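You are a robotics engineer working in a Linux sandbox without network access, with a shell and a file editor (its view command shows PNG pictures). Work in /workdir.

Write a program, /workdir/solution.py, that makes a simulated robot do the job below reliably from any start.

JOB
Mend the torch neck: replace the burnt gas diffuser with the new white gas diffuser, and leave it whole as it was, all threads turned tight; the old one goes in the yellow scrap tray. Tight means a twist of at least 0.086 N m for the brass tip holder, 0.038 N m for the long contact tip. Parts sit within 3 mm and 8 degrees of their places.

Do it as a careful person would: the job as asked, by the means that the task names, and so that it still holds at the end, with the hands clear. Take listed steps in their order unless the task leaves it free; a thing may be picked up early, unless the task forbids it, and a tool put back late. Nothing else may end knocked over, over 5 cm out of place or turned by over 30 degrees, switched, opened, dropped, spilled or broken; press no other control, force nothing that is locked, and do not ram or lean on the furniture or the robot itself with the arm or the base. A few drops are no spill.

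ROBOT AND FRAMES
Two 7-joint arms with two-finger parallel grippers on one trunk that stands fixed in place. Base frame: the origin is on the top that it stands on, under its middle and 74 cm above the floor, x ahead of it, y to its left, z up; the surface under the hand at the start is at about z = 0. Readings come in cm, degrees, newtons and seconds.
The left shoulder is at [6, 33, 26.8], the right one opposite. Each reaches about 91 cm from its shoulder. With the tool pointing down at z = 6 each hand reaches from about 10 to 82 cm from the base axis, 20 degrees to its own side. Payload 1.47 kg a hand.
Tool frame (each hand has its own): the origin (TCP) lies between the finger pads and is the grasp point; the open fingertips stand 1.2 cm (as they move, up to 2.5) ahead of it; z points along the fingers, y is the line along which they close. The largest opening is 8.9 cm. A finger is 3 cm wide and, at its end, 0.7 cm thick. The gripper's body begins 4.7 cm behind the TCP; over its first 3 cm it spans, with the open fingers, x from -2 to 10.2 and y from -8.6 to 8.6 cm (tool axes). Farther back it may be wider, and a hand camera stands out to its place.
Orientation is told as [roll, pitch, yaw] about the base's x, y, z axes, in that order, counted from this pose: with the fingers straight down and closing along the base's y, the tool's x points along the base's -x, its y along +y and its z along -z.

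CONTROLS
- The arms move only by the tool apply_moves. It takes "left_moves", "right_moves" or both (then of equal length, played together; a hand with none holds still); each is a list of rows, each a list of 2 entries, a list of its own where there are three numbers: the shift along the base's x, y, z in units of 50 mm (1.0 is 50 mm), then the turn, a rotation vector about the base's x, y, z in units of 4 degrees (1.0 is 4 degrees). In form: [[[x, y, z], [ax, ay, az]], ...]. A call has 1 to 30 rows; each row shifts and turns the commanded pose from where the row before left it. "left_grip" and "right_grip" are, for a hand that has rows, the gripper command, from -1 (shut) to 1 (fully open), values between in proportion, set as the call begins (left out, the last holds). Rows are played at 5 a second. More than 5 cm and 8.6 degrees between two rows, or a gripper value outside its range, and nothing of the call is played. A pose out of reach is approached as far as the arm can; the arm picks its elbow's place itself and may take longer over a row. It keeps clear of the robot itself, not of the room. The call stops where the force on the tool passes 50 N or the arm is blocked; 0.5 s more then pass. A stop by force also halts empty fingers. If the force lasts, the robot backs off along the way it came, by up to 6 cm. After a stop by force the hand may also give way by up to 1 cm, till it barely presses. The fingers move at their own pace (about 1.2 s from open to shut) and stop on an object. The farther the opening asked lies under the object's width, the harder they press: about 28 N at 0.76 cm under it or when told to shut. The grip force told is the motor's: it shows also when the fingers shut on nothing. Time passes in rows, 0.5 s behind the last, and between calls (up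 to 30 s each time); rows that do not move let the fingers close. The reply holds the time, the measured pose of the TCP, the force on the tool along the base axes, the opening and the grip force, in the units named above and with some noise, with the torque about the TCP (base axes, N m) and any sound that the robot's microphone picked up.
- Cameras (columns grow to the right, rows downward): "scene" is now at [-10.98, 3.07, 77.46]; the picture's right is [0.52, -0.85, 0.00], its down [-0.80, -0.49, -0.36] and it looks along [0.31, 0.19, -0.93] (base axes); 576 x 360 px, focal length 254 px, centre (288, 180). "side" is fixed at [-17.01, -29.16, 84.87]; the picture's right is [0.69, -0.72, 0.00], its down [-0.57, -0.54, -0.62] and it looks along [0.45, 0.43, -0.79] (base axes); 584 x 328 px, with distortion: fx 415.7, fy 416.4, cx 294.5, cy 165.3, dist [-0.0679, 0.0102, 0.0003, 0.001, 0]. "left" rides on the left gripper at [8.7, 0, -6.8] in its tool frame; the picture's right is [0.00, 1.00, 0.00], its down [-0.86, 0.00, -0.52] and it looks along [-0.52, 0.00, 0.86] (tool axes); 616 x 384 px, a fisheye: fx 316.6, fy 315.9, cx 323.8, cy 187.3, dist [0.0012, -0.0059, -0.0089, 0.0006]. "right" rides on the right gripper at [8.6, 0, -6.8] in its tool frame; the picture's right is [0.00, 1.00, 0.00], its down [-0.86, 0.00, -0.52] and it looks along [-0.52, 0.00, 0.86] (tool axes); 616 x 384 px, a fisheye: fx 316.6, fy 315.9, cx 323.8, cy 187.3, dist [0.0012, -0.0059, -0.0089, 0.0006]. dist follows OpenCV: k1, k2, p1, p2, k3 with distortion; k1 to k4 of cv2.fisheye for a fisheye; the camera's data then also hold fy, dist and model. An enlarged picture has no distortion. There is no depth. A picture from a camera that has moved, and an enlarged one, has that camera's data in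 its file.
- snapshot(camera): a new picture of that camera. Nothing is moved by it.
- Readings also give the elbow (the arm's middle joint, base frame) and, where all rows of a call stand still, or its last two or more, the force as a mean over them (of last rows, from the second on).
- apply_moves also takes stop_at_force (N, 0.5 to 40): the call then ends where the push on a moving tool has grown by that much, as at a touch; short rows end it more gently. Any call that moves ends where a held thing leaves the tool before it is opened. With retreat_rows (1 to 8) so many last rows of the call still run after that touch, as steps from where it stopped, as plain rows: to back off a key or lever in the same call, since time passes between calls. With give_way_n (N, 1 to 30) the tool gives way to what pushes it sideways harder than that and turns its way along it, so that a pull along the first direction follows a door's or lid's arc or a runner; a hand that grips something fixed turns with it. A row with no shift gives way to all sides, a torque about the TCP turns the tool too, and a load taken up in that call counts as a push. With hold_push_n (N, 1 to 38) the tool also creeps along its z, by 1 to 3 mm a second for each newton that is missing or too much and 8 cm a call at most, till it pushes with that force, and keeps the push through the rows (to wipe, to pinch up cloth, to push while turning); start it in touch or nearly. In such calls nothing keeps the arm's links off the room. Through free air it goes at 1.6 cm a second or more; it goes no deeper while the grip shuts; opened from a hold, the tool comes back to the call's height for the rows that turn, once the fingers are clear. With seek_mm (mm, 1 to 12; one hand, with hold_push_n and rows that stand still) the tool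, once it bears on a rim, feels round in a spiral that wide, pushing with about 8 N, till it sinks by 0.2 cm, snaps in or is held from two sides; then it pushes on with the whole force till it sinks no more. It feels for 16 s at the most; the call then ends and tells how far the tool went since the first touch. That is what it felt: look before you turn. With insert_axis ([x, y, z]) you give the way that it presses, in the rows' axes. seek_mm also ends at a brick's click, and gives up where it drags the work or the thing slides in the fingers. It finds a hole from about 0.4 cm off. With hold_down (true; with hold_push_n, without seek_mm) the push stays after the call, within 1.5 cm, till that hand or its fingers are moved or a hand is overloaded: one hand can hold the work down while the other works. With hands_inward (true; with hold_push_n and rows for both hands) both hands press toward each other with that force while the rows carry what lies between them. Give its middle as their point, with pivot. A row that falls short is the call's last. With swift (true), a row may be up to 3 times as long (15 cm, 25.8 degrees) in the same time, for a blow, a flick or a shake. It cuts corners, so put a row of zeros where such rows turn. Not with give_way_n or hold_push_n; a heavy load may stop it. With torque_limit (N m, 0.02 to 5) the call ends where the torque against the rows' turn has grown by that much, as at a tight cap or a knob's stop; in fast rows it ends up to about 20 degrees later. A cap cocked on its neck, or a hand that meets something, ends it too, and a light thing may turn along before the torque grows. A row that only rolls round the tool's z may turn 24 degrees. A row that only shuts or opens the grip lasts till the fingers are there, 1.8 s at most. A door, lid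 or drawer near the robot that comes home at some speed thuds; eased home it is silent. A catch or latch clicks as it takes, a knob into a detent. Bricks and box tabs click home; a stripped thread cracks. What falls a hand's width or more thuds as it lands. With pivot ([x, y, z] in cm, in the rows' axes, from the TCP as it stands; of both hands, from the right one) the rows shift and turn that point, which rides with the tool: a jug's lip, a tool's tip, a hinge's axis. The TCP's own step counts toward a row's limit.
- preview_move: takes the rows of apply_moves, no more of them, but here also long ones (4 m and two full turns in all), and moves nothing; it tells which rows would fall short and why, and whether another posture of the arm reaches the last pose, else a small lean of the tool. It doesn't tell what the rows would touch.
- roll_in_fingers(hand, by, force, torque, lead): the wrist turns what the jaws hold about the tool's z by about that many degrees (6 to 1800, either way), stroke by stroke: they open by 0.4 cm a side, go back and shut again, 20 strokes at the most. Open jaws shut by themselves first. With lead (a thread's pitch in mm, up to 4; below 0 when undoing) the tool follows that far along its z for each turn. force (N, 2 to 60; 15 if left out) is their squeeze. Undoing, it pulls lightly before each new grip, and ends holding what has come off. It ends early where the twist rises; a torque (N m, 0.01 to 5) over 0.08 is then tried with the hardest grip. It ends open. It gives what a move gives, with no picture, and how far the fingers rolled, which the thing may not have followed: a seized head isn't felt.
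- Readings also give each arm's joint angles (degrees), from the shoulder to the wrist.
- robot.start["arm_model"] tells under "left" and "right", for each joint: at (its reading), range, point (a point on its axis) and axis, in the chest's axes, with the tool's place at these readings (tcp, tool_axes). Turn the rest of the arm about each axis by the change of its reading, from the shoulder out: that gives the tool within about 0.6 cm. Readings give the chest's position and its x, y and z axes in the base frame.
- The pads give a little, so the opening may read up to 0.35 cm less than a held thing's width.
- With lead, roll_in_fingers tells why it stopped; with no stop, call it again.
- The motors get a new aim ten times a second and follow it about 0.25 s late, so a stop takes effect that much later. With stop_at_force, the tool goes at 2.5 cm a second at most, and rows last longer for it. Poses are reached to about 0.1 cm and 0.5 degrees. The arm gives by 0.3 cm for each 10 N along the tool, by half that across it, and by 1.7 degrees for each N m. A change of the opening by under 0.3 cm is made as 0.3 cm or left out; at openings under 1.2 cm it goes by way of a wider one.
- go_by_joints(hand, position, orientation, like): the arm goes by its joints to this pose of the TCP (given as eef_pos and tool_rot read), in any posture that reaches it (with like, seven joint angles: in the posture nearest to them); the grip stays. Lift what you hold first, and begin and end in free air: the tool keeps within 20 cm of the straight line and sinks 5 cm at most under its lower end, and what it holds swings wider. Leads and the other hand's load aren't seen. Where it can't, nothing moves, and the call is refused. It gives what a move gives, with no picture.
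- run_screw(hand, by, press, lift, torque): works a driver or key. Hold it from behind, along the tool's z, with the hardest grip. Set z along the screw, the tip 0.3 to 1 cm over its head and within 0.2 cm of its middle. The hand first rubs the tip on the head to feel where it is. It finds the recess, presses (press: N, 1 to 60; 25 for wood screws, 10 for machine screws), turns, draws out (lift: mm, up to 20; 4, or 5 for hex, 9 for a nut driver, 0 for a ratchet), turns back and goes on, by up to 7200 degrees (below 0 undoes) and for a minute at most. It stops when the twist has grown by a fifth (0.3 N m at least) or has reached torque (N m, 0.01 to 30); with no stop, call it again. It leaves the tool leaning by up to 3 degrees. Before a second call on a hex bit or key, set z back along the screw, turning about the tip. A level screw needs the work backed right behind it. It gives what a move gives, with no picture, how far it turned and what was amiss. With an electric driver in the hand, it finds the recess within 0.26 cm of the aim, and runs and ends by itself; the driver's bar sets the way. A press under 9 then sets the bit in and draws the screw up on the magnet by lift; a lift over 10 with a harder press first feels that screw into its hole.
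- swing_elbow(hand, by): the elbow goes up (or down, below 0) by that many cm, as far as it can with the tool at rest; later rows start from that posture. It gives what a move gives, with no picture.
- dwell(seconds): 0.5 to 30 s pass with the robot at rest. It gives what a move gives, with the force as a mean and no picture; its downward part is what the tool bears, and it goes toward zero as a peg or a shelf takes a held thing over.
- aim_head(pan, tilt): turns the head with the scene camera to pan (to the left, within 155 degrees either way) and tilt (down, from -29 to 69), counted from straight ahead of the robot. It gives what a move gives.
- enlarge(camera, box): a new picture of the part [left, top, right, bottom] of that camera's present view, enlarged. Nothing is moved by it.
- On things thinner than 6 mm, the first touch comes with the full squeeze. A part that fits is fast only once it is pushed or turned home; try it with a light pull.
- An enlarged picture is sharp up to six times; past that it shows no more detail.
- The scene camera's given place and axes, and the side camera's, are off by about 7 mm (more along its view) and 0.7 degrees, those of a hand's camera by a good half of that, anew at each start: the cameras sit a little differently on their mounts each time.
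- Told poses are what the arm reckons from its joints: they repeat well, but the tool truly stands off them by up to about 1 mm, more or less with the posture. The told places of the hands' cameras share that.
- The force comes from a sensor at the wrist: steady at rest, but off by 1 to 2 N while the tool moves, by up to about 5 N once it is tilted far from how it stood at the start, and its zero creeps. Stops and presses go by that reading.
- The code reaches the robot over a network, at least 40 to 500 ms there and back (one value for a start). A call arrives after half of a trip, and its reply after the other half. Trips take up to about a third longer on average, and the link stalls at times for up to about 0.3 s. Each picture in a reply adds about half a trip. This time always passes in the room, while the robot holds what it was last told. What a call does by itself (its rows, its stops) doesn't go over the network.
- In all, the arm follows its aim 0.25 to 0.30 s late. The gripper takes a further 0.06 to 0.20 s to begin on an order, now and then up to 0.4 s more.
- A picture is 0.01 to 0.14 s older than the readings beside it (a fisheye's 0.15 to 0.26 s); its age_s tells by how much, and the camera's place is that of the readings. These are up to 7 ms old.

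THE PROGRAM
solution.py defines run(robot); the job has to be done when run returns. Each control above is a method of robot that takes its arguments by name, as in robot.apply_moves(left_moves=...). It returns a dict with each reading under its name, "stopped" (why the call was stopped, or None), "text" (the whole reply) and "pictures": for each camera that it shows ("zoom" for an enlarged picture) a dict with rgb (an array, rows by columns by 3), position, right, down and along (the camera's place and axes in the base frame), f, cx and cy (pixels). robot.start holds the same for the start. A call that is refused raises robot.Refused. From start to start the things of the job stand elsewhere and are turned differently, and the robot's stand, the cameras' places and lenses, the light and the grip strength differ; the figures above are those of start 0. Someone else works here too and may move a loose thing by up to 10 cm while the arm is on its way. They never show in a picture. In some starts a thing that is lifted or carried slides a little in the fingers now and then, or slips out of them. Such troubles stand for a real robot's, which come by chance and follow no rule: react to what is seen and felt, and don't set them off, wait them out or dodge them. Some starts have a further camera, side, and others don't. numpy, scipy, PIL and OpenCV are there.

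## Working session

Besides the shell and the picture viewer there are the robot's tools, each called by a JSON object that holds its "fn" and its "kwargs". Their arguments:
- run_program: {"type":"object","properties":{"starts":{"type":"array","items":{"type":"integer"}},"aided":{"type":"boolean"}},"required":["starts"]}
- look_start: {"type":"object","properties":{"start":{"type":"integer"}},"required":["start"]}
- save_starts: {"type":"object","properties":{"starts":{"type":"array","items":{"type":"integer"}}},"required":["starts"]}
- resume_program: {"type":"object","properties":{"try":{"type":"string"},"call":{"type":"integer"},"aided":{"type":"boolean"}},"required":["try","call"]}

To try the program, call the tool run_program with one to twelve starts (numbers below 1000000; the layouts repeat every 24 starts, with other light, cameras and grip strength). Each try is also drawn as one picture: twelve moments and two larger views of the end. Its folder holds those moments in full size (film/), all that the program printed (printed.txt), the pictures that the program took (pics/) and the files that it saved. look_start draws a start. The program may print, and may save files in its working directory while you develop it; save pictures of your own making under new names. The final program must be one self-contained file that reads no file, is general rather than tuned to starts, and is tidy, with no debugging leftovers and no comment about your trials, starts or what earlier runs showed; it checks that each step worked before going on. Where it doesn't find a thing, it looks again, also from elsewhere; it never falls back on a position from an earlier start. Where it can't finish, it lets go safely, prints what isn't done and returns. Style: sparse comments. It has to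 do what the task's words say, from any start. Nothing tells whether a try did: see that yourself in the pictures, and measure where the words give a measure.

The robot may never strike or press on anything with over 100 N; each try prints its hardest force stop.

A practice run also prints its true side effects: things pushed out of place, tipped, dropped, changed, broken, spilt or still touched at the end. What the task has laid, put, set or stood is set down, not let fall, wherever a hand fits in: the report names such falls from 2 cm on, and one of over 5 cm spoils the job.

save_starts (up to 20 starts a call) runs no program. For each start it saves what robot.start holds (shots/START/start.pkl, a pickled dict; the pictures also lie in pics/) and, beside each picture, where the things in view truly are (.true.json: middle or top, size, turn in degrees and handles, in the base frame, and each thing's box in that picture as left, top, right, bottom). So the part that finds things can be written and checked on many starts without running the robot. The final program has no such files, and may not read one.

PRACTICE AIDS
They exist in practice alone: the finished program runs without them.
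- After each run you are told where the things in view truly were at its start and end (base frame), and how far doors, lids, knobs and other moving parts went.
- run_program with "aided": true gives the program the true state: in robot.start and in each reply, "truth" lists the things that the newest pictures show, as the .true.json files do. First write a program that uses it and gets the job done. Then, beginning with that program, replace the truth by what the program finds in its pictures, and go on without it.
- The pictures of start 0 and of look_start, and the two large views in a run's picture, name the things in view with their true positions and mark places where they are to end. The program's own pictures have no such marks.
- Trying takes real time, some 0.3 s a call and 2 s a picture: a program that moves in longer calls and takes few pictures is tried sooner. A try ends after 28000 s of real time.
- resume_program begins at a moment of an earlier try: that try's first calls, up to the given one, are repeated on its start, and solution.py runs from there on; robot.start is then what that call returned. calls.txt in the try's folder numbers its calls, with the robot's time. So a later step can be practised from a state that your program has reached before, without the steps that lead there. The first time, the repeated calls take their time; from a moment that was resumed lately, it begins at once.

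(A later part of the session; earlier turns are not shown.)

{"fn": "run_program", "kwargs": {"starts": [1,16,9], "aided": true}}

```text
start 1: the program ran to its end; ended at 357 s after 238 calls; force stops 0; side effects: none; picture: runs/015_start1/film.png
truly, at the start (base frame, cm): white gas diffuser middle [28.6, 15.2, 1.9], turned -93.0 degrees; long contact tip middle [24.5, -2.0, 12.9], turned -90.0 degrees; push-on nozzle middle [24.5, -2.0, 10.5], turned -90.0 degrees; scrap tray top [25.9, -17.6, 0.4], turned -110.0 degrees; leaflet middle [48.4, -2.9, 12.8], turned -86.0 degrees; spares board middle [28.6, 15.2, 0.9], turned -93.0 degrees; yellow scrap tray middle [25.9, -17.6, 1.4], turned -110.0 degrees; torch neck stand middle [24.5, -2.0, 5.6], turned -90.0 degrees
truly, at the end (base frame, cm): white gas diffuser middle [28.6, 15.2, 1.9], turned -93.0 degrees; red insulating washer middle [40.0, -38.0, 0.3], turned -90.0 degrees; brass tip holder middle [32.0, -37.9, 0.8], turned 0.0 degrees; long contact tip middle [32.0, -37.9, 2.6], turned 0.0 degrees; push-on nozzle middle [34.1, -49.9, 4.0], turned -90.0 degrees; burnt gas diffuser middle [46.0, -38.0, 1.0], turned -90.0 degrees; scrap tray top [25.9, -17.6, 0.4], turned -110.0 degrees; torch neck stand middle [24.5, -2.0, 5.6], turned -90.0 degrees; spares board middle [28.6, 15.2, 0.9], turned -93.0 degrees; leaflet middle [48.4, -2.9, 12.8], turned -86.0 degrees; yellow scrap tray middle [25.9, -17.6, 1.4], turned -110.0 degrees; red tape gun middle [50.9, -74.9, 2.9], turned 0.0 degrees; contact tip box middle [53.5, 30.0, 1.4], turned -90.0 degrees

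start 16: the program ran to its end; ended at 398 s after 238 calls; force stops 0; side effects: none; picture: runs/015_start16/film.png
truly, at the start (base frame, cm): white gas diffuser middle [26.1, 15.2, 1.9], turned -111.0 degrees; long contact tip middle [24.5, -2.0, 12.9], turned -90.0 degrees; push-on nozzle middle [24.5, -2.0, 10.5], turned -90.0 degrees; scrap tray top [23.0, -16.2, 0.4], turned -93.0 degrees; leaflet middle [48.9, -1.9, 12.8], turned -94.0 degrees; spares board middle [26.1, 15.2, 0.9], turned -111.0 degrees; torch neck stand middle [24.5, -2.0, 5.6], turned -90.0 degrees; yellow scrap tray middle [23.0, -16.2, 1.4], turned -93.0 degrees; contact tip box middle [53.5, 30.0, 1.4], turned -90.0 degrees; gas nozzle box middle [61.5, 30.0, 1.8], turned -90.0 degrees
truly, at the end (base frame, cm): white gas diffuser middle [26.1, 15.2, 1.9], turned -111.0 degrees; red insulating washer middle [40.0, -38.0, 0.3], turned -90.0 degrees; brass tip holder middle [32.0, -38.0, 0.8], turned 0.0 degrees; long contact tip middle [32.0, -38.0, 2.6], turned 0.0 degrees; push-on nozzle middle [34.1, -50.0, 4.0], turned -90.0 degrees; burnt gas diffuser middle [46.0, -37.9, 1.0], turned -90.0 degrees; scrap tray top [23.0, -16.2, 0.4], turned -93.0 degrees; spares board middle [26.1, 15.2, 0.9], turned -111.0 degrees; torch neck stand middle [24.5, -2.0, 5.6], turned -90.0 degrees; leaflet middle [48.9, -1.9, 12.8], turned -94.0 degrees; yellow scrap tray middle [23.0, -16.2, 1.4], turned -93.0 degrees; red tape gun middle [50.9, -74.9, 2.9], turned 0.0 degrees; contact tip box middle [53.5, 30.0, 1.4], turned -90.0 degrees

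start 9: the program ran to its end; ended at 371 s after 238 calls; force stops 0; side effects: none; picture: runs/015_start9/film.png
truly, at the start (base frame, cm): white gas diffuser middle [23.6, 15.9, 1.9], turned -108.0 degrees; long contact tip middle [24.5, -2.0, 12.9], turned -90.0 degrees; push-on nozzle middle [24.5, -2.0, 10.5], turned -90.0 degrees; scrap tray top [25.2, -19.5, 0.4], turned -70.0 degrees; leaflet middle [50.4, -3.4, 12.8], turned -109.0 degrees; spares board middle [23.6, 15.9, 0.9], turned -108.0 degrees; yellow scrap tray middle [25.2, -19.5, 1.4], turned -70.0 degrees; torch neck stand middle [24.5, -2.0, 5.6], turned -90.0 degrees; contact tip box middle [53.5, 30.0, 1.4], turned -90.0 degrees
truly, at the end (base frame, cm): white gas diffuser middle [23.6, 15.9, 1.9], turned -108.0 degrees; red insulating washer middle [40.1, -38.0, 0.3], turned -90.0 degrees; brass tip holder middle [32.1, -38.0, 0.8], turned -1.0 degrees; long contact tip middle [32.1, -38.0, 2.6], turned -1.0 degrees; push-on nozzle middle [34.0, -50.0, 4.0], turned -89.0 degrees; burnt gas diffuser middle [46.0, -38.0, 1.0], turned -90.0 degrees; scrap tray top [25.2, -19.5, 0.4], turned -70.0 degrees; spares board middle [23.6, 15.9, 0.9], turned -108.0 degrees; torch neck stand middle [24.5, -2.0, 5.6], turned -90.0 degrees; yellow scrap tray middle [25.2, -19.5, 1.4], turned -70.0 degrees; leaflet middle [50.4, -3.4, 12.8], turned -109.0 degrees; red tape gun middle [50.9, -74.9, 2.9], turned 0.0 degrees; contact tip box middle [53.5, 30.0, 1.4], turned -90.0 degrees
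```

```bash
cd /workdir; ls; ls dev runs | head -80; cat dev/lib.py
```

```text
__pycache__
dev
mont.py
pics
runs
shots
solution.py
st.py
start0
summ.py
v
dev:
e1.py
e10.py
e11.py
e2.py
e3.py
e4.py
e5.py
e6.py
e7.py
e8.py
e9.py
lib.py

runs:
003_start1
004_start1
005_start1
006_start1
007_start1
008_start1
009_start1
010_start1
011_start0
011_start2
011_start3
011_start4
011_start5
011_start6
012_start0
012_start2
012_start3
012_start4
012_start5
012_start6
012_start7
012_start8
013_start1
014_start10
014_start11
014_start12
014_start13
014_start14
014_start15
014_start16
014_start17
014_start18
014_start2
014_start5
014_start9
015_start1
015_start16
015_start9
import numpy as np, cv2, json, os, time, pickle
from scipy.spatial.transform import Rotation as Rot
import builtins
def print(*a):
    with open('log.txt','a') as f: builtins.print(*a,file=f)
    if a and isinstance(a[0],str) and a[0].startswith(('!!!','STOP')): builtins.print(*a)
R0=np.diag([-1.,1,-1])
def rot_of(rpy): return Rot.from_euler('xyz',rpy,degrees=True).as_matrix()@R0
class Bot:
    def __init__(s,robot):
        s.r=robot; s.last=robot.start; s.n=0
    def note(s,rep,show=True):
        s.last=rep
        return rep
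    def pos(s,h): return np.array(s.last[h+'_eef_pos'],float)
    def R(s,h): return rot_of(s.last[h+'_tool_rot'])
    def brief(s,h,tag=''):
        l=s.last
        extra=[x for x in l['text'].split('\n') if not x.startswith(("time_s","left_","right_","chest","head","left joints","right joints"))]
        print(tag,'t',l['time_s'],l[h+'_eef_pos'],l[h+'_tool_rot'],'F',l[h+'_contact_force'],'T',l[h+'_wrist_torque'],'w',l[h+'_grip_width'],l[h+'_gripper_force'],'stop',(l['stopped'] or '')[:70],[e for e in extra if not e.startswith('stopped')])
    def go(s,h,p=None,rpy=None,grip=None,step=3.0,rstep=8,hold=0,**kw):
        p0=s.pos(h); Ra=s.R(h)
        d=np.zeros(3) if p is None else np.array(p,float)-p0
        rv=np.zeros(3) if rpy is None else np.degrees(Rot.from_matrix(rot_of(rpy)@Ra.T).as_rotvec())
        n=int(max(1,np.ceil(np.linalg.norm(d)/step),np.ceil(np.linalg.norm(rv)/rstep)))
        rows=[[list(d/n/5),list(rv/n/4)]]*n+[[[0,0,0],[0,0,0]]]*hold
        while rows:
            a={h+'_moves':rows[:30]}; rows=rows[30:]
            if grip is not None: a[h+'_grip']=grip
            s.note(s.r.apply_moves(**a,**kw))
            if s.last['stopped']: break
        return s.last
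    def rel(s,h,d=(0,0,0),rv=(0,0,0),n=1,grip=None,hold=0,**kw):
        rows=[[list(np.array(d,float)/n/5),list(np.array(rv,float)/n/4)]]*n+[[[0,0,0],[0,0,0]]]*hold
        a={h+'_moves':rows}
        if grip is not None: a[h+'_grip']=grip
        return s.note(s.r.apply_moves(**a,**kw))
    def truth(s,name=None):
        T=s.last.get('truth')
        if isinstance(T,dict): T=T.get('things',T)
        if name is None: return T
        for t in T:
            if t['name']==name: return t
    def parts(s,cam='right'):
        r=s.r.snapshot(camera=cam)
        print('   ',[(t['name'].split()[-1],t.get('centre'),t.get('yaw'),t.get('tilt')) for t in r.get('truth',[]) if any(k in t['name'] for k in('diffuser','washer','holder','long con','push-on','stand'))])
    def zoom_at(s,cam,P,half):
        pic=s.r.snapshot(camera=cam)['pictures'][cam]
        u,v=project(pic,P)
        u=np.clip(u,half,616-half); v=np.clip(v,half,384-half)
        return s.r.enlarge(camera=cam,box=[int(u-half),int(v-half),int(u+half),int(v+half)])
def project(c,P):
    d=np.array(P,float)-c['position']
    x,y,z=d@c['right'],d@c['down'],d@c['along']
    fy=c.get('fy',c['f'])
    if c.get('model')=='fisheye':
        r=np.hypot(x,y); th=np.arctan2(r,z); k=c['dist']
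        td=th*(1+k[0]*th**2+k[1]*th**4+k[2]*th**6+k[3]*th**8)
        return c['cx']+c['f']*td*x/r, c['cy']+fy*td*y/r
    return c['cx']+c['f']*x/z, c['cy']+fy*y/z
def g_of(w): return float(np.clip(w/8.9*2-1,-1,1))
```

```bash
cd /workdir; cat dev/e11.py; cat mont.py
```

```text
def run(robot):
    b=Bot(robot); D=[]
    S=np.array(b.truth('push-on nozzle')['centre']); S[2]=0
    def shot(h,P,half,tag):
        b.rel(h,hold=1)
        r=b.zoom_at(h,P,half); z=r['pictures']['zoom']
        D.append(dict(tag=tag,hand=h,cam=z,last={k:v for k,v in b.last.items() if k not in('pictures',)},truth=r['truth']))
        pickle.dump(D,open('data.pkl','wb'))
    def full(h,tag):
        r=robot.snapshot(camera=h)
        D.append(dict(tag=tag,hand=h,cam=r['pictures'][h],last={k:v for k,v in b.last.items() if k not in('pictures',)},truth=r['truth']))
    for h in ('left','right'):
        p=b.pos(h); b.go(h,[p[0],p[1],max(p[2],35)])
    top=S+[0,0,14.5]
    for h,o,sg in (('left','right',1),('right','left',-1)):
        b.go(o,[30,-50*sg,35],[0,0,0])
        b.go(h,top+[0,0,20]); full(h,'over')
        for d,yaw in (((0,0,14),0),((3,6,6),0),((3,-6,6),0),((0,0,3.5),0),((0,0,3.5),90),((0,0,3.5),179),((0,0,14),179),((0,0,14),90),((5,0,3.5),0),((-2,0,2.5),0)):
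            b.go(h,top+d,[0,0,yaw*sg]); shot(h,top,52,'cal')
        b.go(h,top+[0,0,20])
    # side views by the left camera
    def aim(h,C,yaw,tilt):
        R=Rot.from_euler('z',yaw,degrees=True).as_matrix()@Rot.from_euler('y',-tilt,degrees=True).as_matrix()@R0
        p=np.array(C)-R@[8.7,0,-6.8]
        rpy=Rot.from_matrix(R@R0.T).as_euler('xyz',degrees=True)
        b.go(h,[p[0],p[1],25],rpy); b.go(h,p,rpy); b.go(h,p,rpy); b.brief(h,'aim')
    H='right'
    b.go(H,[30,-25,30])
    b.go('left',S+[0,22,30],[0,0,-60])
    aim('left',S+[0,21,10],-90,45)
    def side(tag,zs=(10.5,)):
        for z in zs: shot('left',S+[0,0,z],52,tag)
    full('left','side'); side('s_nozzle',(12,8,4))
    b.go(H,S+[0,0,22],grip=g_of(4.5)); b.go(H,S+[0,0,12.5]); b.rel(H,grip=-1); shot('left',S+[0,0,16],120,'grip_nozzle'); shot(H,S+[0,0,10.5],100,'in_nozzle')
    b.go(H,S+[0,0,23]); b.go(H,[34,-50,23]); b.go(H,[34,-50,7]); b.rel(H,d=[0,0,-2],n=10,stop_at_force=3); b.rel(H,grip=g_of(4.5)); b.go(H,[34,-50,22])
    side('s_stack',(12,8))
    b.go(H,S+[0,0,22],grip=g_of(3)); b.go(H,S+[0,0,13]); b.go(H,S+[0,0,13]); b.rel(H,grip=-1); side('s_gripholder',(12,)); shot('left',S+[0,0,18],140,'grip_holder')
    b.rel(H,grip=g_of(3)); b.go(H,S+[0,0,13],[0,0,-90]); b.rel(H,grip=-1); side('s_gripholder90',(12,));shot('left',S+[0,0,18],140,'grip_holder90')
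    for i in range(4):
        b.note(robot.roll_in_fingers(hand=H,by=-1800,force=30,lead=-1.25))
        if b.last['stopped']: break
    b.go(H,S+[0,0,18]);b.go(H,S+[0,0,18],[0,0,0]); shot(H,S+[0,0,16.5],90,'in_holder')
    side('s_washer')
    def put(xy,w):
        b.go(H,[xy[0],xy[1],19]); b.go(H,[xy[0],xy[1],4]); b.rel(H,d=[0,0,-2],n=10,stop_at_force=3); b.rel(H,grip=g_of(w+1.4)); b.go(H,[xy[0],xy[1],19])
    put([32,-38],1.6)
    b.go(H,S+[0,0,19],grip=g_of(3.4)); b.go(H,S+[0,0,12.4]);b.go(H,S+[0,0,12.4]); b.rel(H,grip=-1); b.go(H,S+[0,0,18]); shot(H,S+[0,0,15.5],70,'in_washer'); side('s_diff')
    put([40,-38],2)
    b.go(H,S+[0,0,19],grip=g_of(3.4)); b.go(H,S+[0,0,11]);b.go(H,S+[0,0,11]); b.rel(H,grip=-1); b.go(H,S+[0,0,18]); shot(H,S+[0,0,15.5],70,'in_old'); side('s_stem',(9,)); shot(H,S+[0,0,9],60,'stem')
    put([46,-38],2)
    for w in (8.9,4,0):
        for yaw in (0,-90):
            b.go(H,S+[0,-3,14.5],[0,0,yaw],grip=g_of(w)); b.rel(H,grip=g_of(w)); full('left',f'gripper {w} {yaw}')
    b.go(H,[30,-30,22],[0,0,0],grip=1)
    for P,hf in (([34,-50,8],90),([32,-38,3],52),([40,-38,0.6],52),([46,-38,2],52)):
        b.go(H,np.array(P)+[0,0,13]);b.go(H,np.array(P)+[1,0,6]); shot(H,np.array(P)-[0,0,P[2]/2],hf,'table'); b.go(H,np.array(P)+[0,0,13])
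    pickle.dump(D,open('data.pkl','wb'))
import sys
from PIL import Image, ImageDraw
out=sys.argv[1]; cols=int(sys.argv[2]); fs=sys.argv[3:]
import os
sc=float(os.environ.get('SC',1))
ims=[Image.open(f).convert('RGB') for f in fs]
ims=[i.resize((int(i.width*sc),int(i.height*sc)),Image.LANCZOS) if sc!=1 else i for i in ims]
w=max(i.width for i in ims); rows=[ims[i:i+cols] for i in range(0,len(ims),cols)]
H=sum(max(i.height for i in r) for r in rows)
W=Image.new('RGB',(w*cols,H)); y=0; k=0
d=ImageDraw.Draw(W)
for r in rows:
    for j,i in enumerate(r):
        W.paste(i,(j*w,y)); d.text((j*w+3,y+3),'/'.join(fs[k].split('/')[-3:]).replace('/pics',''),fill=(255,0,255)); k+=1
    y+=max(i.height for i in r)
W.save(out)
```

```bash
cd /workdir; cat > dev/dump.py <<'E'
import pickle,sys,os
from PIL import Image
D=pickle.load(open(sys.argv[1]+'/data.pkl','rb'))
os.makedirs(sys.argv[1]+'/d',exist_ok=True)
for i,d in enumerate(D):
    Image.fromarray(d['cam']['rgb']).save(f"{sys.argv[1]}/d/{i:02d}_{d['tag'].replace(' ','_')}.png")
E
for s in 1 9 16; do python3 dev/dump.py runs/015_start$s; done; ls runs/015_start1/d; cd runs/015_start1/d; python3 /workdir/mont.py /workdir/v/a.png 3 *_s_stack.png *_s_washer.png *_s_diff.png *_s_stem.png *_s_gripholder.png
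```

```text
00_over.png
01_cal.png
02_cal.png
03_cal.png
04_cal.png
05_cal.png
06_cal.png
07_cal.png
08_cal.png
09_cal.png
10_cal.png
11_over.png
12_cal.png
13_cal.png
14_cal.png
15_cal.png
16_cal.png
17_cal.png
18_cal.png
19_cal.png
20_cal.png
21_cal.png
22_side.png
23_s_nozzle.png
24_s_nozzle.png
25_s_nozzle.png
26_grip_nozzle.png
27_in_nozzle.png
28_s_stack.png
29_s_stack.png
30_s_gripholder.png
31_grip_holder.png
32_s_gripholder90.png
33_grip_holder90.png
34_in_holder.png
35_s_washer.png
36_in_washer.png
37_s_diff.png
38_in_old.png
39_s_stem.png
40_stem.png
41_gripper_8.9_0.png
42_gripper_8.9_-90.png
43_gripper_4_0.png
44_gripper_4_-90.png
45_gripper_0_0.png
46_gripper_0_-90.png
47_table.png
48_table.png
49_table.png
50_table.png
```

View /workdir/v/a.png

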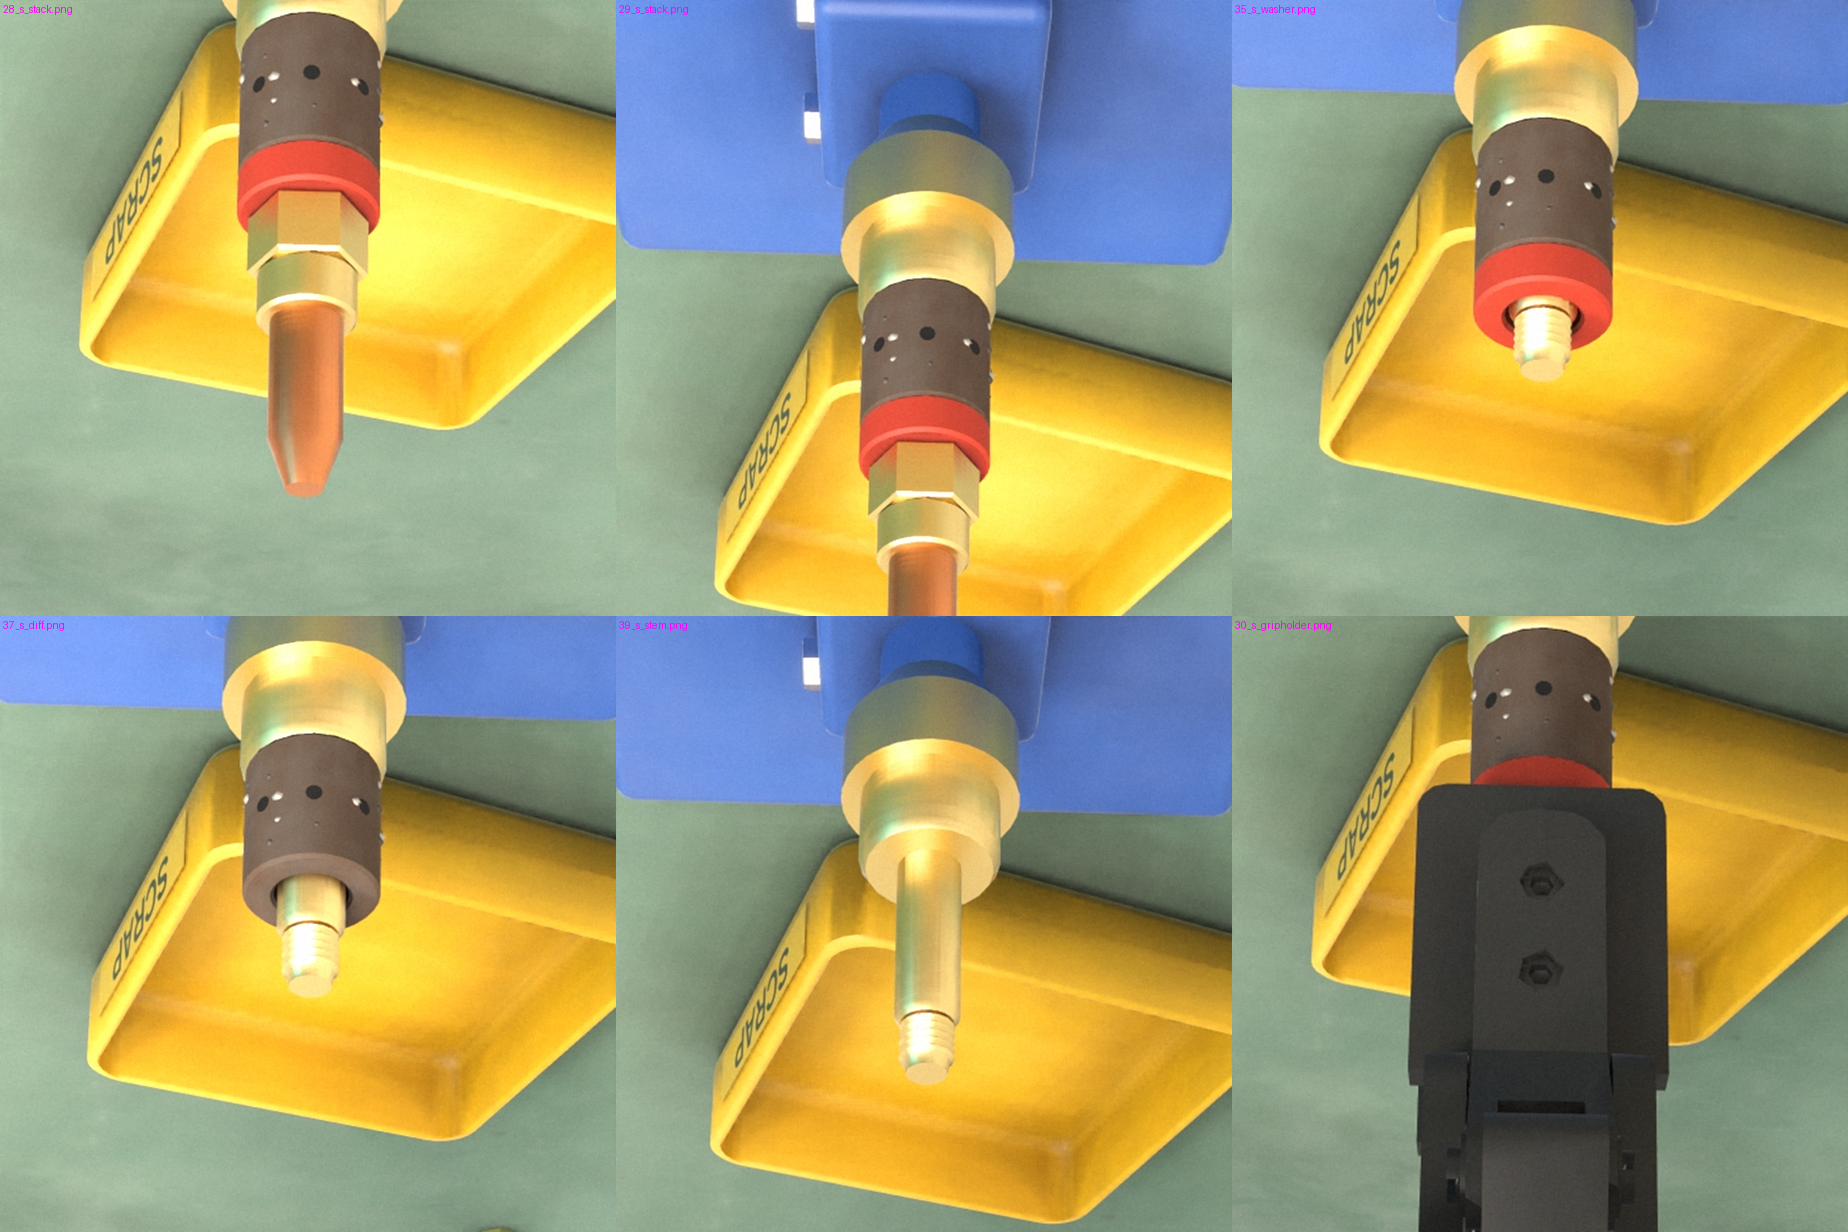

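```bash
cd /workdir/runs/015_start1/d; python3 /workdir/mont.py /workdir/v/a.png 3 27_*.png 34_*.png 36_*.png 38_* 40_* 47_* 48_* 49_* 50_*;  SC=0.5 python3 /workdir/mont.py /workdir/v/b.png 5 1[2-9]_cal.png 2[01]_cal.png
```

```text
(no output)
```

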